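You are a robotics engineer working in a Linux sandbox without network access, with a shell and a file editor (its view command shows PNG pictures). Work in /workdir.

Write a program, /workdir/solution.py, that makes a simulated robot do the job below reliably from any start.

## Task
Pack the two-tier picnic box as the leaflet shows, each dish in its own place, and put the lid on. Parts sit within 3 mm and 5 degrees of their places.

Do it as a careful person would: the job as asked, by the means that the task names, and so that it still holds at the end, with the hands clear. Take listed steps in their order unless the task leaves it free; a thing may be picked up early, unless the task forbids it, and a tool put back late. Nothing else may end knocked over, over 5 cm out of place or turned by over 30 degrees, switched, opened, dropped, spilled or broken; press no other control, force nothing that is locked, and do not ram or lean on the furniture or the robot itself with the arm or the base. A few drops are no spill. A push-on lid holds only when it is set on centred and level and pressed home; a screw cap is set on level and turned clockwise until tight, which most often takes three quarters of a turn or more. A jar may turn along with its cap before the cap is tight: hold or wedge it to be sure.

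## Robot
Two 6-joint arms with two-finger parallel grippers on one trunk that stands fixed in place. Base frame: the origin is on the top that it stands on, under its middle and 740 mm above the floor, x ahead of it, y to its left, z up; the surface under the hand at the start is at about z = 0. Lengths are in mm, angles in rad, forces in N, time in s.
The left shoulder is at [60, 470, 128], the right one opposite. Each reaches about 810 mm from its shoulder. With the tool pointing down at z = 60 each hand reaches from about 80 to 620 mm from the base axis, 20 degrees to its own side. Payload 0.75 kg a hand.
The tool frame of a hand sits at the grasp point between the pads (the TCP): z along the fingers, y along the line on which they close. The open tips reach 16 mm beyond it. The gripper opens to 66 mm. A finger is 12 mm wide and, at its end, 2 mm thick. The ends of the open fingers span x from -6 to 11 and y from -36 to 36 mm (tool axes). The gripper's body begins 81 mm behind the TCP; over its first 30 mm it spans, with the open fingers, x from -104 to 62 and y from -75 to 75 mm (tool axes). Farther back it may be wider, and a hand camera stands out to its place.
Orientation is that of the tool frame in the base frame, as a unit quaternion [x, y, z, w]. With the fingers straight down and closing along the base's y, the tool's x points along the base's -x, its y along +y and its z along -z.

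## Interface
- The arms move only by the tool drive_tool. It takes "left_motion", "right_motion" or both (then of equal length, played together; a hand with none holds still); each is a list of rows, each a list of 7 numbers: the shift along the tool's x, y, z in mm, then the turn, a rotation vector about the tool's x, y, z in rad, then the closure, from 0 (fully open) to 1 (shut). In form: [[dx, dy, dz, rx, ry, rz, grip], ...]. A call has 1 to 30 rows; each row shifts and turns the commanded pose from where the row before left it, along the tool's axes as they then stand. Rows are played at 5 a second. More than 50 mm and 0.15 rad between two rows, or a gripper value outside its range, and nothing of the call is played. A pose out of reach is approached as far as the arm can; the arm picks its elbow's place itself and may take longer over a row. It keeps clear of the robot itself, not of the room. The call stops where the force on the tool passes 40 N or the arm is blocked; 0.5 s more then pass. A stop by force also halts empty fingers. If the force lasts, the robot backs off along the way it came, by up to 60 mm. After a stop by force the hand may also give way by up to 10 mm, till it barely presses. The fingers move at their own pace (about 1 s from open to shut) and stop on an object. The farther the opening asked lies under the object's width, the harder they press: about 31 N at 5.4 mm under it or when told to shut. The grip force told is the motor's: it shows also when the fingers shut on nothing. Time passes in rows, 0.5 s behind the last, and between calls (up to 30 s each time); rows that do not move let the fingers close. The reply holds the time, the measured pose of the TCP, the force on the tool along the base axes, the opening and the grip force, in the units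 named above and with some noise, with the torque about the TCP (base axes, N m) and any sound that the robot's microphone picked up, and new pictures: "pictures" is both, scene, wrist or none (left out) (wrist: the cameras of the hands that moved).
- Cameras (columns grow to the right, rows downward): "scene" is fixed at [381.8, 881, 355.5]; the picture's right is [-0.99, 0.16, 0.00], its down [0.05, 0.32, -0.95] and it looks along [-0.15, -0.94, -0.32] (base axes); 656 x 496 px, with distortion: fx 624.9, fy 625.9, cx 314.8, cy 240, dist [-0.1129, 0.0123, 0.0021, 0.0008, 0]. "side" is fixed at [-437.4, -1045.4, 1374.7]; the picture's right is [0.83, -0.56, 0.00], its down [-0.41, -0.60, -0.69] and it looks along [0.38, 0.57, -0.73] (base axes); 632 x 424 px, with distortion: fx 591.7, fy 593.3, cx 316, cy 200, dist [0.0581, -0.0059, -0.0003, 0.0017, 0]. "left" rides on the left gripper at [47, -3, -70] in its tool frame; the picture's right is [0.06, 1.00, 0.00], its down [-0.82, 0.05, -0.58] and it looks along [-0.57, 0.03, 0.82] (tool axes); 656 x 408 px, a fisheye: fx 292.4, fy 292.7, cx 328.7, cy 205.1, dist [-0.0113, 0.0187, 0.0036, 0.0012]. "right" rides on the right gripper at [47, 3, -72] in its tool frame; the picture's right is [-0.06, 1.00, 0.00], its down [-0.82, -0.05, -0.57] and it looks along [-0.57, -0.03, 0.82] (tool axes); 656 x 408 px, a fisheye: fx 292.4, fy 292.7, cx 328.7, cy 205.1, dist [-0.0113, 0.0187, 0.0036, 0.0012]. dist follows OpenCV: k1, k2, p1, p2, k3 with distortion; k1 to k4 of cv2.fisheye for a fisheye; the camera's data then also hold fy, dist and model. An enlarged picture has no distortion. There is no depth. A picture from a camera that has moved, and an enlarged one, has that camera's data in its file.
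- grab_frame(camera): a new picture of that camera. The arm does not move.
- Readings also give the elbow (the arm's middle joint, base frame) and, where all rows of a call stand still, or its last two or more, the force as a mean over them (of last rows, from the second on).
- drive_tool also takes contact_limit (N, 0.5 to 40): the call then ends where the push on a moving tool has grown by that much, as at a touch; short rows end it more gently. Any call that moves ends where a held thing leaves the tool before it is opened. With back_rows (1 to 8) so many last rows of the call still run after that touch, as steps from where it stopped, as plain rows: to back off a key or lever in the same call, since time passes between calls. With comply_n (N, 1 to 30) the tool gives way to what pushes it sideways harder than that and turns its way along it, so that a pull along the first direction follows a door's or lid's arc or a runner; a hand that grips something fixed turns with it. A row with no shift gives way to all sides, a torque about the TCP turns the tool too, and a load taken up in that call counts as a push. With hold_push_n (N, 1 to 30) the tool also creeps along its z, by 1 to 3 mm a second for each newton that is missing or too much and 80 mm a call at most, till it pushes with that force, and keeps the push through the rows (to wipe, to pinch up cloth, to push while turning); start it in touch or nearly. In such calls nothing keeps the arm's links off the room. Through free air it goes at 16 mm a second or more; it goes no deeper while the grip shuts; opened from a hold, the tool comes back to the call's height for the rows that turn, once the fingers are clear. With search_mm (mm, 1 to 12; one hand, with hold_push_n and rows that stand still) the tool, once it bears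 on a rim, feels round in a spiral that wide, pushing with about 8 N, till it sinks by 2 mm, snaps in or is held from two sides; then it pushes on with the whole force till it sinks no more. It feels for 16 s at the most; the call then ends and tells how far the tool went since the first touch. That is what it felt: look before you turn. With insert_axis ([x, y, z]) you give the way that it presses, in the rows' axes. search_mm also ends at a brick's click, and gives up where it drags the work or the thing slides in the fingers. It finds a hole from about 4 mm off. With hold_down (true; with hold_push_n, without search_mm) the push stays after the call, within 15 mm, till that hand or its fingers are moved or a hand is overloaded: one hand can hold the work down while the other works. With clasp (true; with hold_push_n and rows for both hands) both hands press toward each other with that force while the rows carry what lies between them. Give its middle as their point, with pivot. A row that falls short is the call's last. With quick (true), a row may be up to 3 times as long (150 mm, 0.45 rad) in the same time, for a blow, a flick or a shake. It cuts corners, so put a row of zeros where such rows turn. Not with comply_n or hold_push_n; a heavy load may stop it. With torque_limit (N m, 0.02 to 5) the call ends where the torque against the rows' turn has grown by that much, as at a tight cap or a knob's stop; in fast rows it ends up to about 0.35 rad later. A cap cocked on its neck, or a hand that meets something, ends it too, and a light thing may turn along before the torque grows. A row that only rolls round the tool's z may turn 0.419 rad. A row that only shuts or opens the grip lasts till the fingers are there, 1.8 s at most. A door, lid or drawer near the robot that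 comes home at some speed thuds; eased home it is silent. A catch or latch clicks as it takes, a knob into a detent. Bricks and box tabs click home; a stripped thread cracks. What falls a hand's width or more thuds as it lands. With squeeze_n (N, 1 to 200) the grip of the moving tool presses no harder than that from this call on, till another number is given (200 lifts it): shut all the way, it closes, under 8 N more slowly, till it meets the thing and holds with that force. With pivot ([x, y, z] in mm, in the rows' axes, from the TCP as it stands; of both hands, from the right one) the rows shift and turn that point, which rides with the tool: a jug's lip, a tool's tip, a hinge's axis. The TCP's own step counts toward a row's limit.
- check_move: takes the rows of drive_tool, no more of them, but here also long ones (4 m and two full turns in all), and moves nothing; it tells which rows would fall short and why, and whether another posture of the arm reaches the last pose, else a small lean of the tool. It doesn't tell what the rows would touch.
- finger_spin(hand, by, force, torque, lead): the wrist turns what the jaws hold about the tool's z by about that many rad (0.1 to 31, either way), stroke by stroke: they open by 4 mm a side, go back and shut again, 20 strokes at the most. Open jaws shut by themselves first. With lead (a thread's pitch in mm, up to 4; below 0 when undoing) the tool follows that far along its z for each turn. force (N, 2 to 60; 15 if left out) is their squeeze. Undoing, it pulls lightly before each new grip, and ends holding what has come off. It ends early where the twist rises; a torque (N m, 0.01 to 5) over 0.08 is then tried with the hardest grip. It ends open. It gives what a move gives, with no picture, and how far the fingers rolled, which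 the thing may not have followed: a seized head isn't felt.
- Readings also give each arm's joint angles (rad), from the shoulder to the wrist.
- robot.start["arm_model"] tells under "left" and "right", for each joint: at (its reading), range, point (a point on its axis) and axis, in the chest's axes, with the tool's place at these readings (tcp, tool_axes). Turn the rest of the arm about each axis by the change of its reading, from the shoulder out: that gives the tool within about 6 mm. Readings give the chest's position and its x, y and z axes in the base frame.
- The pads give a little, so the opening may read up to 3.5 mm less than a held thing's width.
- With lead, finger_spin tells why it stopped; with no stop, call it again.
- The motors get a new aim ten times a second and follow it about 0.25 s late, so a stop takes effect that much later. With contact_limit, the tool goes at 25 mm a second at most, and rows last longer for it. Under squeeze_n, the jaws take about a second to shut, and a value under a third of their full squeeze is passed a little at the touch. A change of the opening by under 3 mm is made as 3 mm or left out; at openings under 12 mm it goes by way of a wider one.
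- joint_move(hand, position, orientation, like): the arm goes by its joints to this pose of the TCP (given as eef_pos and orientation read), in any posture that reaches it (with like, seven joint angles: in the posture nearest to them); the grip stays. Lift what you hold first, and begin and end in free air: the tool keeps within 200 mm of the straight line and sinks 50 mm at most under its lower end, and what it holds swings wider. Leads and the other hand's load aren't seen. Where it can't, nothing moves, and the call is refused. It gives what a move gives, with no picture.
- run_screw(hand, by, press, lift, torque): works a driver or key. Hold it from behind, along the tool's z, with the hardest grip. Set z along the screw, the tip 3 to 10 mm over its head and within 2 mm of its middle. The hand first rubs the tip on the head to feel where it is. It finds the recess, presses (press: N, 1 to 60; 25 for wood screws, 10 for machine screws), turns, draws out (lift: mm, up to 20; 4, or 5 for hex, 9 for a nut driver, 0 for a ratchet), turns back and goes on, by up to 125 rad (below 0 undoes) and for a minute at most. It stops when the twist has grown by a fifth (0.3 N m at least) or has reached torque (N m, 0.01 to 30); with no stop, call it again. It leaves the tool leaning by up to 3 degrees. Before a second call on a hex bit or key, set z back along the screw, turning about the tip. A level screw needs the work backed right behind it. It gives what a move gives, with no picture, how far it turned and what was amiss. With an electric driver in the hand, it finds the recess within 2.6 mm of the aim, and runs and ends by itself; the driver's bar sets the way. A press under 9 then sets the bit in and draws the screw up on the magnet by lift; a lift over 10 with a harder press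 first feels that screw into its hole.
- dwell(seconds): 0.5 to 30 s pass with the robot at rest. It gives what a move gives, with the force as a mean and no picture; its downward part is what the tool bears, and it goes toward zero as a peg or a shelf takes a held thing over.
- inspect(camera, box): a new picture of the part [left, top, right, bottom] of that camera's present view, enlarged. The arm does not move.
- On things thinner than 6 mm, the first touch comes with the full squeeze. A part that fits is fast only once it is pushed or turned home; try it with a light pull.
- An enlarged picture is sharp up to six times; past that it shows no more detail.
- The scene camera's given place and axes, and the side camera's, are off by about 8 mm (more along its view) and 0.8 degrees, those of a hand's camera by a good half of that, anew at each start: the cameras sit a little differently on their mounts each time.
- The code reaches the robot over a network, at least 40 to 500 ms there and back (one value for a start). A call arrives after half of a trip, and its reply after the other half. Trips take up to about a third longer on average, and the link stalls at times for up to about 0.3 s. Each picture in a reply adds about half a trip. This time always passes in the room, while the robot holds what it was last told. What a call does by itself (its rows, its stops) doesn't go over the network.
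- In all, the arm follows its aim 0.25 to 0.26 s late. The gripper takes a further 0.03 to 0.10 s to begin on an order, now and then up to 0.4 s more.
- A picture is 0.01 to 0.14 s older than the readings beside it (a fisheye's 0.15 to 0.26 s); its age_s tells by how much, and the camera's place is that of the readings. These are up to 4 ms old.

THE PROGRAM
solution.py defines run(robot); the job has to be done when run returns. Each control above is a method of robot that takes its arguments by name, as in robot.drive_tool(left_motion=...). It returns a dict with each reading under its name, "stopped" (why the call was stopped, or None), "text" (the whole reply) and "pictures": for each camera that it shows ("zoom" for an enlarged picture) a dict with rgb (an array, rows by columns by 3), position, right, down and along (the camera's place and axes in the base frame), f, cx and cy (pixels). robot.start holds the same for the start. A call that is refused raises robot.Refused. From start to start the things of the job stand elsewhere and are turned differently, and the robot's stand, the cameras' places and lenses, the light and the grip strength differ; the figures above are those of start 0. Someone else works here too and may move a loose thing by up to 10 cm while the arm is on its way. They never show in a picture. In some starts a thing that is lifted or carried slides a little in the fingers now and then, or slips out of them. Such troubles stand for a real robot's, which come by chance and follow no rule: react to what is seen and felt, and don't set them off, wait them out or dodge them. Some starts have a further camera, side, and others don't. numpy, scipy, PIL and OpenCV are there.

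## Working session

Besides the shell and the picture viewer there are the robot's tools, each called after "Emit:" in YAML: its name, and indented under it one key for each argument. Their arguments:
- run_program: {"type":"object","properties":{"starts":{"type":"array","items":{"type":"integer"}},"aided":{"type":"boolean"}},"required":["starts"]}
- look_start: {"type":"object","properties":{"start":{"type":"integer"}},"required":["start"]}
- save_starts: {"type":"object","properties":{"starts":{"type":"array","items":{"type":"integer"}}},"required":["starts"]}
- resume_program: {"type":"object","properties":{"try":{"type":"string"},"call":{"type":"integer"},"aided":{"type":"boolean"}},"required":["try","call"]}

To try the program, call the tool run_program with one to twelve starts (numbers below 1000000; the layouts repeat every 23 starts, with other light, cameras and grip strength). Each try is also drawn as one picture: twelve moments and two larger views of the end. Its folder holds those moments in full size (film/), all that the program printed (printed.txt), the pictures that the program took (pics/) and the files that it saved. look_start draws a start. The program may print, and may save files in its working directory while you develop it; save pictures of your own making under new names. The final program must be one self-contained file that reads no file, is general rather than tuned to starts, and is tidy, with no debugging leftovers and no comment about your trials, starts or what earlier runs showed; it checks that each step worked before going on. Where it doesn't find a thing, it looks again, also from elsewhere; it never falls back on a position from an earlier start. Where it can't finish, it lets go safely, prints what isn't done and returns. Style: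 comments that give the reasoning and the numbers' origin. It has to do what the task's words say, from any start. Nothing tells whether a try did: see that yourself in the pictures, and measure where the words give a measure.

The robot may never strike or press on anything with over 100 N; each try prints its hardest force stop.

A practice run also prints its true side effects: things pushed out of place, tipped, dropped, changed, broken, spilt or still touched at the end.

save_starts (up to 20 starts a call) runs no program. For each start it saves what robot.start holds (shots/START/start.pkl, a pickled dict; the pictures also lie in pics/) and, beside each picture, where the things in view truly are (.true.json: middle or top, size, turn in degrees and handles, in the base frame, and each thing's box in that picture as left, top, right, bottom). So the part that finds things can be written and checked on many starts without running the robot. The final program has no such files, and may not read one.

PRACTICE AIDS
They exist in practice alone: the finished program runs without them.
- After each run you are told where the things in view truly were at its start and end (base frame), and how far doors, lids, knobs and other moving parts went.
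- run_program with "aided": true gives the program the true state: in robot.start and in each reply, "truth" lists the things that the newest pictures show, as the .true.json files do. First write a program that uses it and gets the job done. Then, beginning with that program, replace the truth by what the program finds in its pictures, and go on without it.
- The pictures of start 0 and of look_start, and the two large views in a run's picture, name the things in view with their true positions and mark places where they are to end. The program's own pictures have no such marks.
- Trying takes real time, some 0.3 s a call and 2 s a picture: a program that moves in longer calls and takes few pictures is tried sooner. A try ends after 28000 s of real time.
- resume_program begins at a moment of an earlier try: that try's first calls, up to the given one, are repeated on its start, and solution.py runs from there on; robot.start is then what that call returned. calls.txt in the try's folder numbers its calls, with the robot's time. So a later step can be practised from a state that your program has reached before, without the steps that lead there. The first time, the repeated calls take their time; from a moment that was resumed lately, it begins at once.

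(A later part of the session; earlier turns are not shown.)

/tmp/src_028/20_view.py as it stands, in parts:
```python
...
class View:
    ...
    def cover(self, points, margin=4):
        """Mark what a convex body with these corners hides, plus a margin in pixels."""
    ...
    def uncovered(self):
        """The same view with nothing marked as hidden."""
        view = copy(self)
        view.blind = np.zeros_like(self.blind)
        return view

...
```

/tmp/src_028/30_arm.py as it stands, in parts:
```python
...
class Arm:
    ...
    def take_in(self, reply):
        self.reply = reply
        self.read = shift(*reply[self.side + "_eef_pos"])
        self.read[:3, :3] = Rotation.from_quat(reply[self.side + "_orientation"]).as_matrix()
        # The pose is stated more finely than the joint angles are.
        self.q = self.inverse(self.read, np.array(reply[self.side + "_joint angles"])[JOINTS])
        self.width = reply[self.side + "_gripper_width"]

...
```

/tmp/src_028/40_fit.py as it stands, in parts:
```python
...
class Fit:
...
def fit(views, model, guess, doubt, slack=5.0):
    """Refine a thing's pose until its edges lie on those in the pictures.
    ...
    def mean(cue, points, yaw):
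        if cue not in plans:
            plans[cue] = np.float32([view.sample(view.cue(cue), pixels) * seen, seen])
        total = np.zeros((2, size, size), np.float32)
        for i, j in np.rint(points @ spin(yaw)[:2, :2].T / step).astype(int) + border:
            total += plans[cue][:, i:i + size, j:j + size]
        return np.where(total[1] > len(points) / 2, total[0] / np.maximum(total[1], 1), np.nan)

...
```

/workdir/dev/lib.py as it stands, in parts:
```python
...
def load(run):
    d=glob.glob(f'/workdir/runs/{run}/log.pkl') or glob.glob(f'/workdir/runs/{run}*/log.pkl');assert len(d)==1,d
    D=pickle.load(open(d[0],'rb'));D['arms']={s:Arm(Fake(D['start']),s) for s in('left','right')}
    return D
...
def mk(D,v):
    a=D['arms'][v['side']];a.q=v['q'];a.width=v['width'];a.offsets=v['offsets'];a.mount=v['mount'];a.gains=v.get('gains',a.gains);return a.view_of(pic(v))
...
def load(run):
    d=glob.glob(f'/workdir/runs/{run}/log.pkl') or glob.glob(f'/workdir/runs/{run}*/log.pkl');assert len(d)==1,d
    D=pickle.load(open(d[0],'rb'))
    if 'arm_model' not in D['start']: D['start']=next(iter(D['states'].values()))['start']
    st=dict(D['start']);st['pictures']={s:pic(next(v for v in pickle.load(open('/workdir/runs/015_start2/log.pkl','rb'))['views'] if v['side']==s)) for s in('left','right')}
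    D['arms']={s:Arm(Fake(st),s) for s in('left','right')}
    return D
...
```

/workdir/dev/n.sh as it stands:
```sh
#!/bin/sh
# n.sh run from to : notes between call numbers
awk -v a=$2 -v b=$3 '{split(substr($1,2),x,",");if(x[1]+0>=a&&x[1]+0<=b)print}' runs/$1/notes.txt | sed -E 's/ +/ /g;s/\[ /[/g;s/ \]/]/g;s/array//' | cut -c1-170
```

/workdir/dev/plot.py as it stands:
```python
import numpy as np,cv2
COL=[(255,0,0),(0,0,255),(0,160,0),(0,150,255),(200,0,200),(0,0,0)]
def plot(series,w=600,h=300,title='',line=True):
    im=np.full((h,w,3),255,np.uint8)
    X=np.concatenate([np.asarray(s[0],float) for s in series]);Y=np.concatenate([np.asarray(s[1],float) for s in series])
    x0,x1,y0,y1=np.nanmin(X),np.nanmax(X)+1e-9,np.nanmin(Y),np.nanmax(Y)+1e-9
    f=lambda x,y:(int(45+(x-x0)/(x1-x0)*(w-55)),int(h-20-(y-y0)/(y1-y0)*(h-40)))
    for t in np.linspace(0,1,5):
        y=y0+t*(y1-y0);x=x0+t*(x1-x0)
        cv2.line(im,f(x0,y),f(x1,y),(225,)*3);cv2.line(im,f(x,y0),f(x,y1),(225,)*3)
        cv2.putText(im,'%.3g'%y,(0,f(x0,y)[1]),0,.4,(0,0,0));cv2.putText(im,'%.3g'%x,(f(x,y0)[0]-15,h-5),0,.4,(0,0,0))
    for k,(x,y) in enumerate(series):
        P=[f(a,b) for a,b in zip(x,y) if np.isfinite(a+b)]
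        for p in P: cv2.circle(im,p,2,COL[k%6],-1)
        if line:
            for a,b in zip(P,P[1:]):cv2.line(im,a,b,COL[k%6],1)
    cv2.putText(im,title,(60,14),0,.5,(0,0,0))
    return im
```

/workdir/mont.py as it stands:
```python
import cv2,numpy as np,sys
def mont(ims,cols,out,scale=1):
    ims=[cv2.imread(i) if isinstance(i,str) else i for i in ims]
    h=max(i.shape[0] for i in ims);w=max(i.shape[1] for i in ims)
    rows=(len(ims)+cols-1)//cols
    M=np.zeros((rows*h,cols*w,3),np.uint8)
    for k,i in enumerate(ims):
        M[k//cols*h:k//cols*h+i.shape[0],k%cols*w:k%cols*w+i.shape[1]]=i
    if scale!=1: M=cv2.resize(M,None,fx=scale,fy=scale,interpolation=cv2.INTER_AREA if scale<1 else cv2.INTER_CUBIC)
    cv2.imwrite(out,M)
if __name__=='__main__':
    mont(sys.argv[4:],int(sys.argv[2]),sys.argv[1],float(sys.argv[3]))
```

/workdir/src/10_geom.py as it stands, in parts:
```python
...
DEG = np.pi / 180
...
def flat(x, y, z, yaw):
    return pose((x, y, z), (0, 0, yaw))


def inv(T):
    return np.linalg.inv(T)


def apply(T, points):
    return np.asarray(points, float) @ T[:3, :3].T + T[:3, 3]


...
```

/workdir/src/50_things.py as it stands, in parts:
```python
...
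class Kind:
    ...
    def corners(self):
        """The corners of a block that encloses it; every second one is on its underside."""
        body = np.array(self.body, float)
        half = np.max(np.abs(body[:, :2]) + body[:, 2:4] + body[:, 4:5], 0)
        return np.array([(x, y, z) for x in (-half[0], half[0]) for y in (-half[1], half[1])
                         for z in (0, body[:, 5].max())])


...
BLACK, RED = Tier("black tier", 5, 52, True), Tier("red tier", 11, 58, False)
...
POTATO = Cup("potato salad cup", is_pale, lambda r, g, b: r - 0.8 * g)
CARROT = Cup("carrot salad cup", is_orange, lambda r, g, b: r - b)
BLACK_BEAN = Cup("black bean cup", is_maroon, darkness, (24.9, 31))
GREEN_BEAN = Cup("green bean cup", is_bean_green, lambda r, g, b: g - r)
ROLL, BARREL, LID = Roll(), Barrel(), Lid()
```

Emit:
run_program:
  starts: [15,17,16,18,19,20,22,23]
  aided: true

```text
start 15: the program ran to its end; ended at 845 s after 480 calls; force stops 0; side effects: none; picture: runs/029_start15/film.png
truly, at the start (base frame, mm): red tier middle [350.0, -242.0, 29.0], turned -94.0 degrees; black lid middle [97.0, 243.0, 21.0], turned -74.0 degrees; long gold divider middle [184.0, -3.0, 25.0], turned -84.0 degrees; short gold divider middle [223.0, 1.0, 25.0], turned -84.0 degrees; green divider middle [144.0, -7.0, 25.0], turned -84.0 degrees; black bean cup middle [147.0, -163.0, 17.0], turned 121.0 degrees; green bean cup middle [129.0, -253.0, 17.0], turned 97.0 degrees; potato salad cup middle [213.0, -289.0, 17.0], turned 70.0 degrees; carrot salad cup middle [263.0, -460.0, 17.0], turned 53.0 degrees; rice barrel middle [333.0, 244.0, 19.0], turned -91.0 degrees; rice barrel middle [339.0, 319.0, 19.0], turned -98.0 degrees; rice barrel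 middle [345.0, 394.0, 19.0], turned -93.0 degrees; sushi roll middle [410.0, 217.0, 18.0], turned 85.0 degrees; sushi roll middle [415.0, 281.0, 18.0], turned 155.0 degrees; sushi roll middle [421.0, 344.0, 18.0], turned -135.0 degrees; sushi roll middle [426.0, 408.0, 18.0], turned -65.0 degrees
truly, at the end (base frame, mm): red tier middle [340.0, 1.0, 75.0], turned -90.0 degrees; black lid middle [340.0, 1.0, 119.0], turned -90.0 degrees; long gold divider middle [339.0, 1.0, 24.0], turned -90.0 degrees; short gold divider middle [339.0, 1.0, 24.0], turned 180.0 degrees; green divider middle [339.0, 1.0, 76.0], turned -90.0 degrees; black bean cup middle [302.0, 48.0, 22.0], turned 54.0 degrees; green bean cup middle [303.0, -46.0, 22.0], turned 51.0 degrees; potato salad cup middle [377.0, 49.0, 22.0], turned 77.0 degrees; rice barrel middle [301.0, -58.0, 72.0], turned -90.0 degrees; rice barrel middle [302.0, 2.0, 72.0], turned -89.0 degrees; rice barrel middle [302.0, 60.0, 72.0], turned -90.0 degrees; sushi roll middle [376.0, -66.0, 71.0], turned -163.0 degrees; sushi roll middle [377.0, -20.0, 71.0], turned 124.0 degrees; sushi roll middle [378.0, 23.0, 71.0], turned -173.0 degrees; sushi roll middle [377.0, 67.0, 71.0], turned -150.0 degrees; steel rice tray middle [376.0, 316.0, 6.0], turned -95.0 degrees
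The box is packed and its lid is on.

start 17: the program ran to its end; ended at 1168 s after 621 calls; force stops 0; side effects: none; picture: runs/029_start17/film.png
truly, at the start (base frame, mm): red tier middle [380.0, -281.0, 29.0], turned -99.0 degrees; black lid middle [166.0, 269.0, 21.0], turned -107.0 degrees; long gold divider middle [135.0, -39.0, 25.0], turned -96.0 degrees; short gold divider middle [175.0, -44.0, 25.0], turned -96.0 degrees; green divider middle [95.0, -35.0, 25.0], turned -96.0 degrees; black bean cup middle [200.0, -160.0, 17.0], turned 90.0 degrees; green bean cup middle [193.0, -315.0, 17.0], turned 84.0 degrees; potato salad cup middle [110.0, -191.0, 17.0], turned 93.0 degrees; carrot salad cup middle [237.0, -413.0, 17.0], turned 119.0 degrees; rice barrel middle [340.0, 234.0, 19.0], turned -85.0 degrees; rice barrel middle [339.0, 309.0, 19.0], turned -92.0 degrees; rice barrel middle [337.0, 384.0, 19.0], turned -87.0 degrees; sushi roll middle [420.0, 215.0, 18.0], turned 91.0 degrees; sushi roll middle [419.0, 279.0, 18.0], turned 161.0 degrees; sushi roll middle [417.0, 343.0, 18.0], turned -129.0 degrees; sushi roll middle [416.0, 407.0, 18.0], turned -59.0 degrees
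truly, at the end (base frame, mm): red tier middle [340.0, 1.0, 75.0], turned -90.0 degrees; black lid middle [339.0, 1.0, 119.0], turned -90.0 degrees; long gold divider middle [339.0, 0.0, 24.0], turned -90.0 degrees; short gold divider middle [339.0, 1.0, 24.0], turned 180.0 degrees; green divider middle [339.0, 1.0, 76.0], turned -90.0 degrees; black bean cup middle [303.0, 48.0, 22.0], turned 29.0 degrees; green bean cup middle [303.0, -46.0, 22.0], turned 61.0 degrees; potato salad cup middle [378.0, 49.0, 22.0], turned 33.0 degrees; carrot salad cup middle [378.0, -48.0, 22.0], turned 104.0 degrees; rice barrel middle [302.0, -59.0, 72.0], turned -91.0 degrees; rice barrel middle [301.0, 1.0, 72.0], turned -91.0 degrees; rice barrel middle [301.0, 60.0, 72.0], turned -89.0 degrees; sushi roll middle [379.0, -66.0, 71.0], turned -154.0 degrees; sushi roll middle [377.0, -23.0, 71.0], turned 168.0 degrees; sushi roll middle [377.0, 24.0, 71.0], turned -165.0 degrees; sushi roll middle [377.0, 66.0, 71.0], turned -142.0 degrees
lid: it does not lie in the fingers as it should
lid: it does not lie in the fingers as it should
lid: it does not lie in the fingers as it should
lid: the left arm cannot reach [335.  -4. 165.]
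The box is packed and its lid is on.

start 16: the program ran to its end; ended at 927 s after 536 calls; force stops 0; side effects: none; picture: runs/029_start16/film.png
truly, at the start (base frame, mm): red tier middle [348.0, -270.0, 29.0], turned -99.0 degrees; black lid middle [143.0, 249.0, 21.0], turned -67.0 degrees; long gold divider middle [176.0, -2.0, 25.0], turned -82.0 degrees; short gold divider middle [215.0, 4.0, 25.0], turned -82.0 degrees; green divider middle [136.0, -8.0, 25.0], turned -82.0 degrees; black bean cup middle [142.0, -156.0, 17.0], turned 73.0 degrees; green bean cup middle [168.0, -318.0, 17.0], turned 117.0 degrees; potato salad cup middle [200.0, -242.0, 17.0], turned 90.0 degrees; carrot salad cup middle [299.0, -440.0, 17.0], turned 78.0 degrees; rice barrel middle [338.0, 240.0, 19.0], turned -84.0 degrees; rice barrel middle [336.0, 315.0, 19.0], turned -91.0 degrees; rice barrel middle [333.0, 390.0, 19.0], turned -86.0 degrees; sushi roll middle [418.0, 222.0, 18.0], turned 92.0 degrees; sushi roll middle [416.0, 286.0, 18.0], turned 162.0 degrees; sushi roll middle [414.0, 349.0, 18.0], turned -128.0 degrees; sushi roll middle [412.0, 413.0, 18.0], turned -58.0 degrees
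truly, at the end (base frame, mm): red tier middle [339.0, 1.0, 75.0], turned -90.0 degrees; black lid middle [339.0, 1.0, 119.0], turned -90.0 degrees; long gold divider middle [340.0, 1.0, 24.0], turned -90.0 degrees; short gold divider middle [339.0, 1.0, 24.0], turned 180.0 degrees; green divider middle [339.0, 2.0, 76.0], turned -90.0 degrees; black bean cup middle [303.0, 50.0, 22.0], turned 5.0 degrees; green bean cup middle [303.0, -47.0, 22.0], turned 112.0 degrees; potato salad cup middle [377.0, 50.0, 22.0], turned 53.0 degrees; rice barrel middle [301.0, -56.0, 72.0], turned -91.0 degrees; rice barrel middle [302.0, 1.0, 72.0], turned -90.0 degrees; rice barrel middle [301.0, 60.0, 72.0], turned -90.0 degrees; sushi roll middle [378.0, -66.0, 71.0], turned -159.0 degrees; sushi roll middle [377.0, -21.0, 71.0], turned 163.0 degrees; sushi roll middle [377.0, 24.0, 71.0], turned -164.0 degrees; sushi roll middle [378.0, 67.0, 71.0], turned -141.0 degrees; steel rice tray middle [373.0, 316.0, 6.0], turned -88.0 degrees
green bean cup: it is not where it was
The box is packed and its lid is on.

start 18: the program ran to its end; ended at 1129 s after 629 calls; force stops 0; side effects: none; picture: runs/029_start18/film.png
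truly, at the start (base frame, mm): red tier middle [354.0, -281.0, 29.0], turned -77.0 degrees; black lid middle [120.0, 229.0, 21.0], turned -89.0 degrees; long gold divider middle [170.0, -20.0, 25.0], turned -80.0 degrees; short gold divider middle [209.0, -13.0, 25.0], turned -80.0 degrees; green divider middle [131.0, -27.0, 25.0], turned -80.0 degrees; black bean cup middle [149.0, -169.0, 17.0], turned 85.0 degrees; green bean cup middle [109.0, -259.0, 17.0], turned 123.0 degrees; potato salad cup middle [211.0, -257.0, 17.0], turned 88.0 degrees; carrot salad cup middle [268.0, -469.0, 17.0], turned 112.0 degrees; rice barrel middle [322.0, 223.0, 19.0], turned -92.0 degrees; rice barrel middle [329.0, 297.0, 19.0], turned -99.0 degrees; rice barrel middle [337.0, 372.0, 19.0], turned -94.0 degrees; sushi roll middle [398.0, 194.0, 18.0], turned 84.0 degrees; sushi roll middle [405.0, 257.0, 18.0], turned 154.0 degrees; sushi roll middle [411.0, 321.0, 18.0], turned -136.0 degrees; sushi roll middle [418.0, 385.0, 18.0], turned -66.0 degrees
truly, at the end (base frame, mm): red tier middle [339.0, 1.0, 75.0], turned -90.0 degrees; black lid middle [339.0, 1.0, 119.0], turned -90.0 degrees; long gold divider middle [339.0, 1.0, 24.0], turned -90.0 degrees; short gold divider middle [339.0, 1.0, 24.0], turned 180.0 degrees; green divider middle [339.0, 1.0, 76.0], turned -90.0 degrees; black bean cup middle [303.0, 49.0, 22.0], turned 17.0 degrees; green bean cup middle [303.0, -45.0, 22.0], turned 77.0 degrees; potato salad cup middle [378.0, 50.0, 22.0], turned 65.0 degrees; carrot salad cup middle [377.0, -47.0, 22.0], turned 127.0 degrees; rice barrel middle [301.0, -58.0, 72.0], turned -91.0 degrees; rice barrel middle [302.0, 0.0, 72.0], turned -90.0 degrees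; rice barrel middle [303.0, 59.0, 72.0], turned -90.0 degrees; sushi roll middle [374.0, -66.0, 70.0], turned -112.0 degrees; sushi roll middle [377.0, -21.0, 71.0], turned 170.0 degrees; sushi roll middle [377.0, 23.0, 71.0], turned -177.0 degrees; sushi roll middle [376.0, 66.0, 71.0], turned -142.0 degrees
red tier: it is not where it was
red tier: it is not where it was
sushi roll: it has left the fingers
sushi roll: the right arm was stopped: stopped in row 3 (right hand): the held thing left the tool; the commanded pose is now the measured one
The box is packed and its lid is on.

start 19: the program ran to its end; ended at 876 s after 492 calls; force stops 0; side effects: none; picture: runs/029_start19/film.png
truly, at the start (base frame, mm): red tier middle [338.0, -237.0, 29.0], turned -97.0 degrees; black lid middle [157.0, 231.0, 21.0], turned -95.0 degrees; long gold divider middle [150.0, -18.0, 25.0], turned -109.0 degrees; short gold divider middle [188.0, -31.0, 25.0], turned -109.0 degrees; green divider middle [112.0, -5.0, 25.0], turned -109.0 degrees; black bean cup middle [191.0, -161.0, 17.0], turned 96.0 degrees; green bean cup middle [188.0, -316.0, 17.0], turned 104.0 degrees; potato salad cup middle [107.0, -159.0, 17.0], turned 80.0 degrees; carrot salad cup middle [194.0, -446.0, 17.0], turned 82.0 degrees; rice barrel middle [318.0, 240.0, 19.0], turned -83.0 degrees; rice barrel middle [314.0, 315.0, 19.0], turned -90.0 degrees; rice barrel middle [309.0, 390.0, 19.0], turned -85.0 degrees; sushi roll middle [398.0, 224.0, 18.0], turned 93.0 degrees; sushi roll middle [395.0, 288.0, 18.0], turned 163.0 degrees; sushi roll middle [391.0, 352.0, 18.0], turned -127.0 degrees; sushi roll middle [387.0, 416.0, 18.0], turned -57.0 degrees
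truly, at the end (base frame, mm): red tier middle [340.0, 1.0, 75.0], turned -90.0 degrees; black lid middle [340.0, 1.0, 119.0], turned -90.0 degrees; long gold divider middle [339.0, 0.0, 24.0], turned -90.0 degrees; short gold divider middle [339.0, 1.0, 24.0], turned 180.0 degrees; green divider middle [340.0, 1.0, 76.0], turned -90.0 degrees; black bean cup middle [303.0, 48.0, 22.0], turned 36.0 degrees; green bean cup middle [303.0, -47.0, 22.0], turned 109.0 degrees; potato salad cup middle [377.0, 48.0, 22.0], turned 23.0 degrees; carrot salad cup middle [377.0, -48.0, 22.0], turned 83.0 degrees; rice barrel middle [301.0, -58.0, 72.0], turned -91.0 degrees; rice barrel middle [304.0, 1.0, 72.0], turned -90.0 degrees; rice barrel middle [303.0, 60.0, 72.0], turned -89.0 degrees; sushi roll middle [377.0, -65.0, 71.0], turned -160.0 degrees; sushi roll middle [378.0, -21.0, 71.0], turned 169.0 degrees; sushi roll middle [377.0, 24.0, 71.0], turned -173.0 degrees; sushi roll middle [378.0, 68.0, 71.0], turned -138.0 degrees
red tier: it is not where it was
The box is packed and its lid is on.

start 20: the program ran to its end; ended at 1021 s after 570 calls; force stops 0; side effects: none; picture: runs/029_start20/film.png
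truly, at the start (base frame, mm): red tier middle [356.0, -239.0, 29.0], turned -99.0 degrees; black lid middle [92.0, 252.0, 21.0], turned -105.0 degrees; long gold divider middle [163.0, 10.0, 25.0], turned -93.0 degrees; short gold divider middle [203.0, 8.0, 25.0], turned -93.0 degrees; green divider middle [123.0, 13.0, 25.0], turned -93.0 degrees; black bean cup middle [142.0, -161.0, 17.0], turned 67.0 degrees; green bean cup middle [121.0, -250.0, 17.0], turned 79.0 degrees; potato salad cup middle [207.0, -264.0, 17.0], turned 114.0 degrees; carrot salad cup middle [261.0, -411.0, 17.0], turned 88.0 degrees; rice barrel middle [338.0, 214.0, 19.0], turned -74.0 degrees; rice barrel middle [323.0, 287.0, 19.0], turned -81.0 degrees; rice barrel middle [307.0, 360.0, 19.0], turned -76.0 degrees; sushi roll middle [420.0, 210.0, 18.0], turned 102.0 degrees; sushi roll middle [407.0, 272.0, 18.0], turned 172.0 degrees; sushi roll middle [394.0, 335.0, 18.0], turned -118.0 degrees; sushi roll middle [380.0, 397.0, 18.0], turned -48.0 degrees
truly, at the end (base frame, mm): red tier middle [340.0, 2.0, 75.0], turned -90.0 degrees; black lid middle [340.0, 2.0, 119.0], turned -90.0 degrees; long gold divider middle [340.0, 1.0, 24.0], turned -90.0 degrees; short gold divider middle [339.0, 1.0, 24.0], turned 180.0 degrees; green divider middle [340.0, 2.0, 76.0], turned -90.0 degrees; black bean cup middle [303.0, 49.0, 22.0], turned -1.0 degrees; green bean cup middle [302.0, -46.0, 22.0], turned 36.0 degrees; potato salad cup middle [379.0, 49.0, 22.0], turned 106.0 degrees; carrot salad cup middle [376.0, -46.0, 22.0], turned 76.0 degrees; rice barrel middle [303.0, -56.0, 72.0], turned -91.0 degrees; rice barrel middle [303.0, 1.0, 72.0], turned -90.0 degrees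; rice barrel middle [302.0, 61.0, 72.0], turned -90.0 degrees; sushi roll middle [377.0, -64.0, 71.0], turned -167.0 degrees; sushi roll middle [377.0, -19.0, 71.0], turned -179.0 degrees; sushi roll middle [379.0, 24.0, 71.0], turned -125.0 degrees; sushi roll middle [378.0, 70.0, 71.0], turned -122.0 degrees
lid: it does not lie in the fingers as it should
lid: the left arm cannot reach [344.   1. 167.]
The box is packed and its lid is on.

start 22: the program ran to its end; ended at 1110 s after 615 calls; force stops 0; side effects: none; picture: runs/029_start22/film.png
truly, at the start (base frame, mm): red tier middle [360.0, -263.0, 29.0], turned -118.0 degrees; black lid middle [145.0, 210.0, 21.0], turned -89.0 degrees; long gold divider middle [173.0, -22.0, 25.0], turned -106.0 degrees; short gold divider middle [212.0, -32.0, 25.0], turned -106.0 degrees; green divider middle [135.0, -11.0, 25.0], turned -106.0 degrees; black bean cup middle [172.0, -170.0, 17.0], turned 87.0 degrees; green bean cup middle [117.0, -303.0, 17.0], turned 109.0 degrees; potato salad cup middle [86.0, -160.0, 17.0], turned 65.0 degrees; carrot salad cup middle [327.0, -465.0, 17.0], turned 115.0 degrees; rice barrel middle [344.0, 207.0, 19.0], turned -77.0 degrees; rice barrel middle [332.0, 282.0, 19.0], turned -84.0 degrees; rice barrel middle [321.0, 356.0, 19.0], turned -79.0 degrees; sushi roll middle [425.0, 199.0, 18.0], turned 99.0 degrees; sushi roll middle [416.0, 262.0, 18.0], turned 169.0 degrees; sushi roll middle [406.0, 325.0, 18.0], turned -121.0 degrees; sushi roll middle [396.0, 389.0, 18.0], turned -51.0 degrees
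truly, at the end (base frame, mm): red tier middle [341.0, 2.0, 75.0], turned -90.0 degrees; black lid middle [340.0, 2.0, 120.0], turned -90.0 degrees; long gold divider middle [340.0, 1.0, 24.0], turned -90.0 degrees; short gold divider middle [340.0, 1.0, 24.0], turned 180.0 degrees; green divider middle [340.0, 2.0, 76.0], turned -90.0 degrees; black bean cup middle [302.0, 48.0, 22.0], turned 25.0 degrees; green bean cup middle [302.0, -46.0, 22.0], turned 64.0 degrees; potato salad cup middle [379.0, 49.0, 22.0], turned 5.0 degrees; carrot salad cup middle [379.0, -46.0, 22.0], turned 115.0 degrees; rice barrel middle [303.0, -57.0, 72.0], turned -90.0 degrees; rice barrel middle [303.0, 2.0, 72.0], turned -89.0 degrees; rice barrel middle [305.0, 59.0, 72.0], turned -90.0 degrees; sushi roll middle [377.0, -63.0, 71.0], turned -150.0 degrees; sushi roll middle [377.0, -20.0, 71.0], turned 171.0 degrees; sushi roll middle [377.0, 24.0, 71.0], turned -128.0 degrees; sushi roll middle [379.0, 68.0, 71.0], turned -127.0 degrees
green divider: the right arm was stopped: stopped in row 7 (right hand): the held thing left the tool; the commanded pose is now the measured one
The box is packed and its lid is on.

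start 23: the program ran to its end; ended at 659 s after 406 calls; force stops 0; side effects: none; picture: runs/029_start23/film.png
truly, at the start (base frame, mm): red tier middle [366.0, -277.0, 29.0], turned -76.0 degrees; black lid middle [63.0, 236.0, 21.0], turned -79.0 degrees; long gold divider middle [145.0, -9.0, 25.0], turned -109.0 degrees; short gold divider middle [183.0, -22.0, 25.0], turned -109.0 degrees; green divider middle [107.0, 4.0, 25.0], turned -109.0 degrees; black bean cup middle [200.0, -158.0, 17.0], turned 83.0 degrees; green bean cup middle [166.0, -318.0, 17.0], turned 89.0 degrees; potato salad cup middle [132.0, -236.0, 17.0], turned 77.0 degrees; carrot salad cup middle [220.0, -440.0, 17.0], turned 90.0 degrees; rice barrel middle [317.0, 223.0, 19.0], turned -90.0 degrees; rice barrel middle [321.0, 298.0, 19.0], turned -97.0 degrees; rice barrel middle [326.0, 373.0, 19.0], turned -92.0 degrees; sushi roll middle [394.0, 197.0, 18.0], turned 86.0 degrees; sushi roll middle [398.0, 261.0, 18.0], turned 156.0 degrees; sushi roll middle [402.0, 325.0, 18.0], turned -134.0 degrees; sushi roll middle [406.0, 389.0, 18.0], turned -64.0 degrees
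truly, at the end (base frame, mm): red tier middle [339.0, 2.0, 75.0], turned -90.0 degrees; black lid middle [63.0, 236.0, 21.0], turned -79.0 degrees; long gold divider middle [339.0, 2.0, 24.0], turned -90.0 degrees; short gold divider middle [339.0, 2.0, 24.0], turned 180.0 degrees; green divider middle [107.0, 4.0, 25.0], turned -108.0 degrees; black bean cup middle [302.0, 50.0, 22.0], turned 20.0 degrees; green bean cup middle [300.0, -46.0, 22.0], turned 57.0 degrees; potato salad cup middle [378.0, 51.0, 22.0], turned 22.0 degrees; carrot salad cup middle [376.0, -47.0, 22.0], turned 82.0 degrees; rice barrel middle [317.0, 223.0, 19.0], turned -90.0 degrees; rice barrel middle [321.0, 298.0, 19.0], turned -97.0 degrees; rice barrel middle [326.0, 373.0, 19.0], turned -92.0 degrees; sushi roll middle [394.0, 197.0, 18.0], turned 86.0 degrees; sushi roll middle [398.0, 261.0, 18.0], turned 156.0 degrees; sushi roll middle [402.0, 325.0, 18.0], turned -134.0 degrees; sushi roll middle [406.0, 389.0, 18.0], turned -64.0 degrees
green divider: the right arm has no grasp that takes it to its place
green divider: the right arm has no grasp that takes it to its place
green divider: the right arm has no grasp that takes it to its place
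green divider: the right arm has no grasp that takes it to its place
green divider: the right arm has no grasp that takes it to its place
green divider: the right arm has no grasp that takes it to its place
green divider: the right arm has no grasp that takes it to its place
green divider: the right arm has no grasp that takes it to its place
green divider: the right arm has no grasp that takes it to its place
Not done: the green divider is not in its place. Still to pack: rice barrel, rice barrel, rice barrel, sushi roll, sushi roll, sushi roll, sushi roll, lid, green divider.
```

```bash
cd /workdir; python3 dev/sum.py 029
```

```text
== runs/029_start15
calibrated [345.4 -0.4 -1.6] 1.35 [6, 6]
pwww(-0,0.3,1) LGD79; pwww(0,-0.1,0.2) SGD112; p(-0.5,-0.4,0.3) PSC136; p(-0.1,1,0.3) CSC156; p(0.6,0.2,-0.1) BBC178; p(-0.2,0.8,0.2) GBC199; pppwww(0.5,-0.3,-0) RT236; pwww(0,0.7,0.1) GD271; p(-0.2,1.3,0.1)p(-0.4,-0.4,0.1) RB313; p(-0.1,1.1,-0.2) RB332; p(-0.7,1,0.2) RB350; p(-0.4,1.2,-0.2)p(0.6,-0.2,0.2) SR392; p(-0.8,0.6,0.1) SR411; p(-0.5,1.3,0.3) SR429; p(-0.8,0.1,0.5) SR446; ppwww(-1.5,0,-0.9) L478; 
box [339.   1.] -90;0.0 0.0 0.7 1.6 0.7 1.6 1.0 1.0 1.8 1.1 1.1 1.8 1.1 0.5 0.5 0.0 | barrel yaw [-90, -89, -90] tilts []
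  check errs [0.9 0.8 0.4 0.5 0.2 0.1 0.6 0.4] ['potato salad cup None', 'black bean cup None', 'rice barrel None']
== runs/029_start16
calibrated [331.2 2.3 -1.6] 1.4 [5, 6]
pwww(-0,0.8,0.6) LGD77; pwww(-0,-0.4,-0.1) SGD110; p(-1.1,-1,0.3) PSC132; p(-0.7,-0.8,0.2) CSC152; p(-1.5,0.6,0)p BBC176; p !180:it is not where it was! p(0.8,0.5,0.2) GBC203; pwww(0.4,-0.2,0.1) RT230; pwww(0,0.2,0.1) GD262; p(-1.7,1.9,-0.1)p(-1.6,-0.5,1)p(1.7,-1,0.1)p(-0.8,0.8,-0.3) RB348; p(0.5,0.1,0) RB367; p(-0.8,1.2,-0.3) RB387; p(-0.1,-0.3,0.6)p(0.9,1.1,0.6) SR433; p(-0.3,-0.3,0.5) SR456; p(-1.3,-0.1,-0) SR478; p(1.3,-0.1,-0.8) SR500; ppwww(-1,-0.9,-0.6) L534; 
box [339.5   1. ] -90;0.5 0.5 1.5 0.5 1.8 1.1 0.5 1.0 1.1 0.5 1.1 1.8 0.5 1.1 1.5 0.0 | barrel yaw [-91, -90, -90] tilts []
  check errs [0.7 0.4 0.7 0.8 0.7 0.9 0.3 0.3 0.9 0.4] ['rice barrel None']
== runs/029_start17
calibrated [336.1 -0.1 -1.6] 1.17 [6, 7]
pwww(-0,-0.2,0.9) LGD79; pwww(0,-0.1,0) SGD114; p(-0.5,-0,0.3) PSC136; pu(1.5,-2.4,0.1)p(1.2,1.2,0.6)p CSC184; p(-0.1,0.1,0.1) BBC203; p(-0.6,0.9,0.2) GBC223; pwww(0.4,-0.2,0.1) RT250; pwww(-0,0.1,0.2) GD280; p(-1.5,-0.7,0.3)p(0.1,-1.7,0.6)p RB322; p(-1.1,0,0.2) RB341; p(-0.9,1.2,0.3) RB359; p(-0.9,-2.5,0.4)p(2.5,-1.8,0.5)p(0.7,1.4,0.5) SR417; p(1.2,0.2,0.3) SR435; p(-0.7,0.1,0.4) SR453; p(0.5,-0.6,0.1) SR471; ppw !495:it does not lie in the fingers as it should! pw !525:it does not lie in the fingers as it should! pw !553:it does not lie in the fingers as it should! pw !578:the left arm cannot reach [335.  -4. 165.]! pwww(-1,-0.5,-0.4) L619; 
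box [339.    0.5] -90;0.5 0.5 1.8 1.8 1.5 1.8 1.1 1.0 2.1 1.5 1.8 1.8 2.1 1.1 1.1 1.0 | barrel yaw [-91, -91, -89] tilts []
  tilted 490 black lid [167.0, 270.0, 58.0] 10
  tilted 491 black lid [338.0, 135.0, 168.0] 22
  tilted 520 black lid [168.0, 268.0, 58.0] 10
  check errs [1.  1.  0.4 1.  0.7 0.6 0.5 0.3 0.4 0.5] ['rice barrel None']
== runs/029_start18
calibrated [332.6 0.2 -1.6] 1.36 [4, 5]
pwww(-0,0.1,0.8) LGD74; pwww(-0,-0.4,0.4) SGD105; p(-0.7,-0.2,0.3) PSC127; pu(2.3,-1.8,0.4)p(-1.3,1.6,0.2)p(0.7,-0.3,0.1) CSC189; pu(0.1,0.6,-0.1) BBC215; p(-0.6,1,-0) GBC236; ppp !250:it is not where it was! p !258:it is not where it was! pwwww(0.5,0.1,0) RT289; pwww(-0,0.5,0.5) GD324; p(0.4,0.3,-0.1)p(-0.4,-0.8,0.1) RB371; p(0.1,-0.6,0.1) RB393; p(0.7,0.3,0.3) RB419; p(0.2,-0.1,0.3)p(1.4,1.2,0.7)pu !475:it has left the fingers! pu !496:the right arm was stopped: stopped in row 3 (right h! p(0.3,-1.8,0.2) SR527; p(-0.9,1,0.1) SR549; p(-0.6,0.9,0.3) SR569; p(0.8,-0.6,0.1) SR589; pppwww(-1.4,-0.3,-0.8) L627; 
box [339.   1.] -90;0.0 0.0 2.1 0.7 1.6 2.1 0.0 0.0 1.1 1.1 1.5 2.9 0.5 0.5 1.1 0.0 | barrel yaw [-91, -90, -90] tilts []
  tilted 471 sushi roll [380.0, -68.0, 71.0] 10
  check errs [1.6 1.7 1.5 0.2 1.  1.7 1.  1.1 1. ] ['potato salad cup None', 'rice barrel None']
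== runs/029_start19
calibrated [339.9 0.9 -1.6] 1.31 [7, 7]
pwww(-0,-0,0.7) LGD73; pwww(-0,-0.6,-0.1) SGD104; p(-0.2,-0.7,0.2) PSC124; p(0.8,-0.8,0.3) CSC146; p(0.1,0.4,-0) BBC164; p(-0.1,0.3,0.3) GBC187; p !193:it is not where it was! pwww(0.3,0.1,0.1) RT220; pwww(0,0.3,-0.1) GD252; p(0.7,2.3,-0.1)p(-1.3,-0.5,0.5) RB289; p(1.4,-0.1,0) RB310; p(0.2,1.5,-0.1) RB330; p(-0.3,0.8,0.2)p(0.2,-0.7,0.6) SR367; p(-0.9,1.6,0.1)p(-0.1,0.2,0.3) SR404; p(0.8,1.8,0)p(-1.1,-0,-0.1) SR437; p(0.4,0,-0.2) SR456; pppwww(-1,-0.3,-0.4) L490; 
box [339.    0.5] -90;0.5 0.5 0.5 1.1 1.5 1.5 1.1 0.0 1.8 1.5 1.1 0.5 0.5 1.1 1.1 0.0 | barrel yaw [-91, -90, -89] tilts []
  check errs [1.1 0.7 0.6 1.1 9.6 0.7 0.6 0.4 0.4 0.6 0.1] []
== runs/029_start20
calibrated [343.3 4.6 -1.6] 1.3 [7, 7]
pwww(-0,0.5,0.8) LGD76; pwww(-0,-0.3,-0.1) SGD106; p(0.2,1,0.1) PSC128; p(1.2,1.6,0.5)p(-0.7,-1,0.2) CSC167; p(0.1,0.4,-0.2) BBC189; p(0.4,-0.2,0.7) GBC212; pwww(0.8,-0.3,-0) RT239; pwww(0,0,0.2) GD268; p(-1.3,-1,0.4)p(0.6,-0.2,0.1) RB309; p(0.3,-0.8,-0.1) RB331; p(-0.8,1.5,-0)p RB357; p(1,2.3,0.2)p(-0.7,0.4,0.4) SR401; p(-1.5,-0.5,0.4) SR421; p(-0.4,1.3,0.2) SR439; p(2.7,0,-0.3)p(-2.2,0.3,1.7)p SR476; ppw !501:it does not lie in the fingers as it should! pw !530:the left arm cannot reach [344.   1. 167.]! pwww(-1.5,-0.4,-0.7) L568; 
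box [339.5   1. ] -90;0.5 0.5 2.1 1.1 1.1 0.5 1.1 0.0 0.5 1.1 1.1 0.5 1.1 1.5 2.1 0.0 | barrel yaw [-91, -90, -90] tilts []
  tilted 496 black lid [94.0, 252.0, 57.0] 10
  check errs [1.6 0.7 0.8 1.1 0.9 0.6 0.4 0.6 0.5 0.3] ['rice barrel None']
== runs/029_start22
calibrated [339.3 -3.3 -1.6] 1.54 [7, 7]
pwww(0,0.6,0.6) LGD77; pwww(-0,-0.5,0.1) SGD108; p(-0,0.7,0.1) PSC130; p(-0.5,0.8,0.3) CSC147; p(0.6,1.8,-0.2)pu(1,-1.3,-0.1) BBC189; p(-1.2,1.4,0.3)p(0.2,-0.9,0.3) GBC228; ppwwwwwwww(0.2,-0,-0.2) RT272; p !282:the right arm was stopped: stopped in row 7 (right h! pwww(0,1.1,0.5) GD326; p(0.1,0.5,0.1)p(-0.4,-0.8,0.7) RB371; p(0.1,0.7,-0.1) RB394; p(-2.3,1.2,1.4)p(1.2,-0.5,0.9) RB428; p(-0.8,-1.1,-0.6)p(2.5,-1.8,1.1)p(-2.2,0.9,-0.3)p(2.8,0.5,-0.1)p(-1.7,-0.5,-0.3) SR516; p(-0.4,-1.3,0.5) SR538; p(-0.5,-1.6,0.6)p SR559; p(1.5,1.1,-0.1)p SR579; ppwwww(-0.1,-0.9,0.2) L613; 
box [340.   1.] -90;0.0 0.0 1.6 1.6 0.7 0.7 1.4 1.0 1.1 0.5 1.8 1.8 1.5 1.5 0.5 1.4 | barrel yaw [-90, -89, -90] tilts []
  check errs [1.3 0.4 1.1 0.  0.5 0.6 0.4 0.6 1.6] ['black bean cup None', 'rice barrel None']
== runs/029_start23
calibrated [337.6 -1.9 -1.6] 1.24 [6, 7]
pwww(-0,-0.2,0.8) LGD84; pwww(-0,-0.3,-0.2) SGD115; p(-1.6,0.7,0.3)p PSC141; p(0.7,-0.8,0.3) CSC164; p(-0.2,-0,-0.1) BBC184; p(-1.7,1.3,0.1)p(0.8,-1.3,-0) GBC221; ppwwwwwwww(-0,-0.2,0.2) RT268;  !279:the right arm has no grasp that takes it to its plac!  !293:the right arm has no grasp that takes it to its plac!  !309:the right arm has no grasp that takes it to its plac!  !325:the right arm has no grasp that takes it to its plac!  !341:the right arm has no grasp that takes it to its plac!  !357:the right arm has no grasp that takes it to its plac!  !373:the right arm has no grasp that takes it to its plac!  !389:the right arm has no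 grasp that takes it to its plac!  !405:the right arm has no grasp that takes it to its plac! 
box [339.   2.] -90;0.0 0.0 2.1 1.6 0.7 1.6 0.0 237.5 284.4 227.8 172.1 266.9 224.1 181.8 140.6 374.9 | barrel yaw [-90, -97, -92] tilts []
  check errs [1.4 0.4 0.9] ['black bean cup None']
```

```bash
cd /workdir && dev/n.sh 029_start22 428 517 | grep -v "  box" | cut -c1-140; dev/n.sh 029_start18 420 528 | cut -c1-140
```

```text
[428,v95] box 258 0.94 [-0.7 0.5 -0.7 0.5 -0.1 0.2]
[428,v95] sight 43 0.77 err[0.3 0.6 0.3 0.3]
[428,v95] result [1.2 -0.5 0.9 1. 1. 0.4]
[428,v95] STATE rice barrel 0 428
[430,v95] plan sushi roll 0.6 (0, 10, 14, ([11.3, 25.4])) -53 -16
[432,v96] sight 48 1.0 err[1.3 -0.7 0.3 0.]
[434,v96] at grasp [0.7 1.1]
[435,v96] width 31.0 4.1
[438,v97] in hand 48 1.0 [4. 0.4 -3.1 -0. 1.3 0.2] err[5.2 -1.8 -3. 0.] tilt 2
[438,v97] box 91 1.0 [-0.4 0.1 0.1 -0.5 0.1 -0.1]
[441,v97] down [0. 0.5 -2.4 0.3 0. -0.]
[445,v98] box 109 0.95 [-0. -1.6 0.3 -0.1 0.2 -0.2]
[445,v98] sight 40 0.83 err[2.6 -1. 0.6 0.]
[445,v98] result [-0.8 -1.1 -0.6 0.1 -0.2 0.2]
[448,v98] plan sushi roll 4.9 (0, 10, 8, ([3. , 15.5])) 7 82
[450,v99] box 121 0.98 [-0.2 0.4 -0.3 -0.2 0.2 0.1]
[450,v99] sight 42 0.88 err[1. -0.2 0.9 0.]
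[455,v99] at grasp [1.3 0.7]
[456,v99] width 29.8 1.3
[459,v100] in hand 42 0.88 [1.9 -0.3 -1.8 0.2 -0.9 0.2] err[0.6 2.4 -1.9 0.] tilt 1
[459,v100] box 224 0.97 [0.4 -0.6 0.1 -0.1 0.5 0.2]
[462,v100] down [-0. 0.2 -2.3 -0. -0. 0.2]
[466,v101] box 273 0.96 [0. 0. -0.2 -0.2 0.1 0.]
[466,v101] sight 48 1.0 err[-0.3 -0.4 1.6 0.]
[466,v101] result [2.5 -1.8 1.1 0.1 -0. 0.5]
[468,v101] plan sushi roll 8.9 (0, 0, 8, ([2.2, 5.1])) 90 89
[470,v102] box 271 0.96 [-0. 0.1 -0.1 -0.2 -0. -0.]
[470,v102] sight 40 0.83 err[0.3 0.8 1.3 0.]
[473,v102] at grasp [0.3 1.4]
[474,v102] width 30.2 4.9
[476,v103] in hand 40 0.83 [-0.1 0.2 -2.7 0.2 0.4 1.3] err[-0.3 0.6 -1.4 0.]
[476,v103] box 155 0.95 [-0.1 -0.6 -0.2 -0.3 0.1 0.2]
[478,v103] down [0.3 0.5 0.3 0.1 -0.2 -0.2]
[482,v104] box 272 0.95 [0.4 0.3 0.3 0. -0. -0.2]
[482,v104] sight 46 0.96 err[0.2 1. -0.1 0.]
[482,v104] result [-2.2 0.9 -0.3 0.1 0.1 0.2]
[484,v104] plan sushi roll 11.1 (0, 15, 8, ([2.8, 2.7])) 82 82
[486,v105] box 250 0.95 [-0.3 -0.2 -0.2 -0.1 0.1 0.1]
[486,v105] sight 40 0.83 err[0.6 1.5 -0.3 0.]
[490,v105] at grasp [0.6 1.]
[491,v105] width 30.7 2.1
[493,v106] in hand 48 1.0 [3.2 -0.4 -2.8 -0. 1.5 -0.6] err[0.8 5.4 -3.5 0.]
[493,v106] box 147 0.94 [-1.1 0.1 0.4 -0.1 0.4 0.2]
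[495,v106] down [-0.3 0.1 -2.5 0.1 0.1 -0.2]
[499,v107] box 226 0.87 [0.9 -0.4 -0.1 -0. -0.3 -0.1]
[499,v107] sight 42 0.88 err[-0.3 2.6 -0.1 0.]
[499,v107] result [2.8 0.5 -0.1 0.7 -0.2 0.4]
[501,v107] plan sushi roll 9.7 (0, -10, 8, ([3.1, 3.4])) 98 97
[503,v108] box 243 1.0 [0.2 0.8 -0.2 0.3 -0.1 -0.3]
[503,v108] sight 37 0.77 err[0.3 1.2 -0.2 0.]
[506,v108] at grasp [0.5 0.1]
[507,v108] width 31.4 3.8
[510,v109] in hand 40 0.83 [-0.9 -0.4 -1.2 -0. 1. -0.7] err[-0.2 0.3 -1.1 0.] tilt 1
[510,v109] box 143 0.99 [0. 0.3 -0. 0.1 -0. -0.]
[512,v109] down [0.4 0.3 -3.2 -0. -0.1 -0.2]
[516,v110] box 277 1.0 [0.2 0. 0.2 0.1 -0.1 0.1]
[516,v110] sight 48 1.0 err[0.4 0.6 0.2 0.]
[516,v110] result [-1.7 -0.5 -0.3 0.2 0. 0.5]
[516,v110] STATE sushi roll 3 516
[421,v87] plan sushi roll 0.7 (0, 10, 14, ([11.3, 21.1])) -60 -16
[423,v88] sight 48 1.0 err[-1.4 0.9 -0. 0.]
[427,v88] at grasp [1.2 0.7]
[428,v88] width 31.2 4.5
[431,v89] in hand 40 0.83 [1.1 -0.5 -1.2 0.4 -0.7 1.5] err[1. -0.4 -0.7 0.]
[431,v89] box 68 1.0 [1. 0.2 0.3 -0. 0. -0.1]
[435,v89] down [0.1 -0.2 -0.9 -0.1 -0. -0.3]
[439,v90] box 108 0.96 [-0.1 -0.4 0.2 0. 0.1 -0.1]
[439,v90] sight 48 1.0 err[-0.2 0.2 0.9 0.]
[439,v90] result [0.2 -0.1 0.3 -0.2 0.1 0.9]
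[442,v90] plan sushi roll 4.8 (0, 10, 8, ([3. , 16.7])) 7 82
[444,v91] box 114 0.99 [-1.1 -0.1 0.1 -0. 0.1 0.]
[444,v91] sight 48 1.0 err[-0.4 1.1 1.2 0.]
[449,v91] at grasp [0.6 0.6]
[450,v91] width 31.7 3.7
[453,v92] in hand 42 0.88 [-0.4 1.3 -1. -0.2 1.3 0.1] err[-0. -1.7 -0.2 0.]
[453,v92] box 193 0.94 [1.7 -0.3 -0.2 -0.4 0. 0.2]
[456,v92] down [0.6 -1.1 -0.6 -0.2 -0.3 -0.1]
[460,v93] box 248 0.98 [0.1 0.2 -0.1 -0.4 0. 0.1]
[460,v93] sight 47 0.98 err[-0. -0.6 0.5 0.]
[460,v93] result [1.4 1.2 0.7 0.6 0. 0.5]
[462,v93] plan sushi roll 9.5 (0, 0, 8, ([3.7, 2.8])) 90 89
[464,v94] box 267 0.95 [0. 0.2 -0.2 0.1 0. -0.1]
[464,v94] sight 48 1.0 err[0.1 -0.7 0.7 0.]
[473,v94] unsettled [0.3, 1.7]
[473,v94] at grasp [0.3 1.7]
[474,v94] width 34.9 3.4
[475,v94] TROUBLE it has left the fingers
[481,v95] box from above 240 1.0 [0.3 0.2 0.2 0.5 -0. -0.2]
[483,v95] plan sushi roll 14.5 (0, -10, 8, ([3.3, 0.5])) 60 97
[485,v96] box 182 0.97 [-0.9 0.1 -0.1 -0. -0.1 0.1]
[485,v96] sight 47 0.98 err[-0.3 -0.1 0.4 0.]
[494,v96] unsettled [1.4, 0.9]
[494,v96] at grasp [1.4 0.9]
[495,v96] width 35.3 3.4
[496,v96] TROUBLE the right arm was stopped: stopped in row 3 (right hand): the held thing left the tool; the commanded pose is now the meas
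[502,v97] box from above 241 1.0 [0.8 -0.6 0.3 0. 0.1 -0.2]
[504,v97] plan sushi roll 19.0 (0, -10, 8, ([3.3, -0.9])) 45 97
[506,v98] box 174 0.99 [-0.9 0.4 0.1 0. -0.1 0.1]
[506,v98] sight 48 1.0 err[0.7 -0.7 1.5 0.]
[513,v98] at grasp [0.2 1.3]
[514,v98] width 31.6 4.0
[517,v99] in hand 39 0.81 [-0.7 1.2 -2.6 -0.2 2.6 -0.4] err[1.3 -1.6 -1. 0.] tilt 1
[517,v99] box 137 1.0 [0.6 -0.4 -0. 0. 0. -0.]
[523,v99] down [-0. -0.2 0.5 0.2 -0. -0.2]
[527,v100] box 245 1.0 [0.2 -0. -0.3 -0.1 0. 0.]
[527,v100] sight 48 1.0 err[0.4 -0.9 1.5 0.]
[527,v100] result [0.3 -1.8 0.2 0. 0.1 0.8]
[527,v100] STATE sushi roll 3 527
```

```bash
cd /workdir && cat > dev/t53.py <<'EOF'
exec(open('dev/lib.py').read())
import re
ALL={k.name:k for k in(POTATO,CARROT,BLACK_BEAN,GREEN_BEAN,ROLL,BARREL)}
def tpose(truth,kind,near):
    c=[t for t in truth if t['name']==kind.name]
    if not c: return None
    t=min(c,key=lambda t:np.hypot(*(np.array(t['centre'][:2])-near[:2,3])))
    return flat(*t['centre'][:2],t['centre'][2]-kind.top/2,(t['yaw']+(90 if kind is BARREL else 0))*DEG)
def tbox(truth,red,prev):
    g=lambda n:[t for t in truth if n in t['name']]
    if red: R=g('red tier');return flat(*R[0]['centre'][:2],46,R[0]['yaw']%180*DEG-np.pi) if R else prev
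    L,S=g('long gold'),g('short gold')
    return flat(*(np.array(L[0]['centre'][:2])+S[0]['centre'][:2])/2,0,L[0]['yaw']%180*DEG-np.pi) if L and S else prev
def cases(pat):
  for r in sorted(glob.glob(f'runs/{pat}*')):
    D=load(r[5:]);V=D['views'];N=open(r+'/notes.txt').read().split('\n');name=None
    for i,l in enumerate(N):
        m=re.match(r'\[(\d+),v(\d+)\]\s+(.*)',l)
        if not m: continue
        if m[3].startswith('plan'): name=re.match(r'plan ([a-z ]+) ',m[3])[1]
        if m[3].startswith('in hand'):
            k=int(m[2]);rest=[x for x in N[i+1:i+8] if 'down' in x or 'TROUBLE' in x]
            if rest and 'down' in rest[0]: yield r[5:],D,ALL[name],V[k-1],V[k],V[k+1],int(rest[0][1:].split(',')[0])
def tool_at(D,v,n):
    a=D['arms'][v['side']];a.offsets=v['offsets'];a.take_in([x[3] for x in D['log'] if x[0]==n][0]);return a.tool
if __name__=='__main__':
  rows={}
  for r,D,kind,v0,v,v2,ndown in cases(sys.argv[1]):
    red=kind in(ROLL,BARREL);tier=RED if red else BLACK;w=mk(D,v);guess=v['tool']@v['held']
    B=tbox(v['truth'],red,None);T=tpose(v['truth'],kind,guess)
    if B is None or T is None: continue
    w2=mk(D,v);w2.cover(apply(guess,kind.corners()));box=fit([w2],tier.edges,v['box'],(3,3,1,.004,.004,.02)).pose
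    C=B@inv(box);out=[]
    for play in(None,kind.play,(4,1,.1,.01,.03,.05),(4,.3,.1,.003,.01,.05),(1,.3,.1,.003,.003,.05)):
        F=guess if play is None else fit([w.uncovered()],kind.held_edges,guess,play).pose
        e=(C@F)[:3,3]-T[:3,3];out+=list(e@v['tool'][:3,:3][:,:2])+[e[2]]
    T2=tpose(v2['truth'],kind,guess);B2=tbox(v2['truth'],red,B)
    pred=C@tool_at(D,v,ndown)@inv(C@v['tool'])@T
    e=T2[:3,3]-pred[:3,3];e[2]=0;out+=list(e@v['tool'][:3,:3][:,:2])
    rows.setdefault('cup' if isinstance(kind,Cup) else kind.name,[]).append(out)
  for k,x in rows.items():
    x=np.array(x);print(k,len(x));print(' mean',x.mean(0));print(' std ',x.std(0));print(' max ',np.abs(x).max(0))
EOF
python3 dev/t53.py 029
```

```text
cup 39
 mean [ 0.87 -0.33  0.33  0.66 -0.12  0.39  0.69 -0.09  0.33  0.87 -0.1   0.33  0.94 -0.1   0.33 -0.36 -0.24]
 std  [0.67 0.67 0.75 0.54 0.46 0.83 0.58 0.43 0.73 0.49 0.42 0.73 0.48 0.42 0.73 0.77 0.5 ]
 max  [2.47 1.72 2.53 1.99 1.25 4.48 2.02 1.2  2.52 2.12 1.27 2.53 2.15 1.29 2.52 1.89 1.27]
rice barrel 31
 mean [-0.29 -0.19  0.21 -0.33 -0.11 -0.6   0.4  -0.09  0.2  -0.08 -0.23  0.2  -0.2  -0.24  0.19 -0.01 -0.16]
 std  [0.55 0.76 0.63 0.68 0.94 0.67 0.72 0.87 0.63 0.62 0.73 0.62 0.57 0.73 0.62 0.47 0.71]
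 max  [1.3  1.98 1.67 1.41 2.42 1.6  2.08 2.33 1.67 1.42 2.11 1.66 1.31 2.11 1.66 0.97 1.7 ]
sushi roll 43
 mean [-0.01 -0.27  0.16 -0.13 -0.24 -1.07  1.   -0.26  0.14  0.49 -0.25  0.12  0.14 -0.25  0.12  0.25 -0.17]
 std  [0.71 0.89 1.08 1.11 0.57 1.16 1.01 0.57 1.07 0.95 0.68 1.07 1.   0.7  1.07 0.63 0.63]
 max  [1.81 2.77 3.26 3.86 1.73 4.91 3.71 1.81 3.3  3.   2.68 3.33 3.01 2.7  3.33 1.9  2.23]
```

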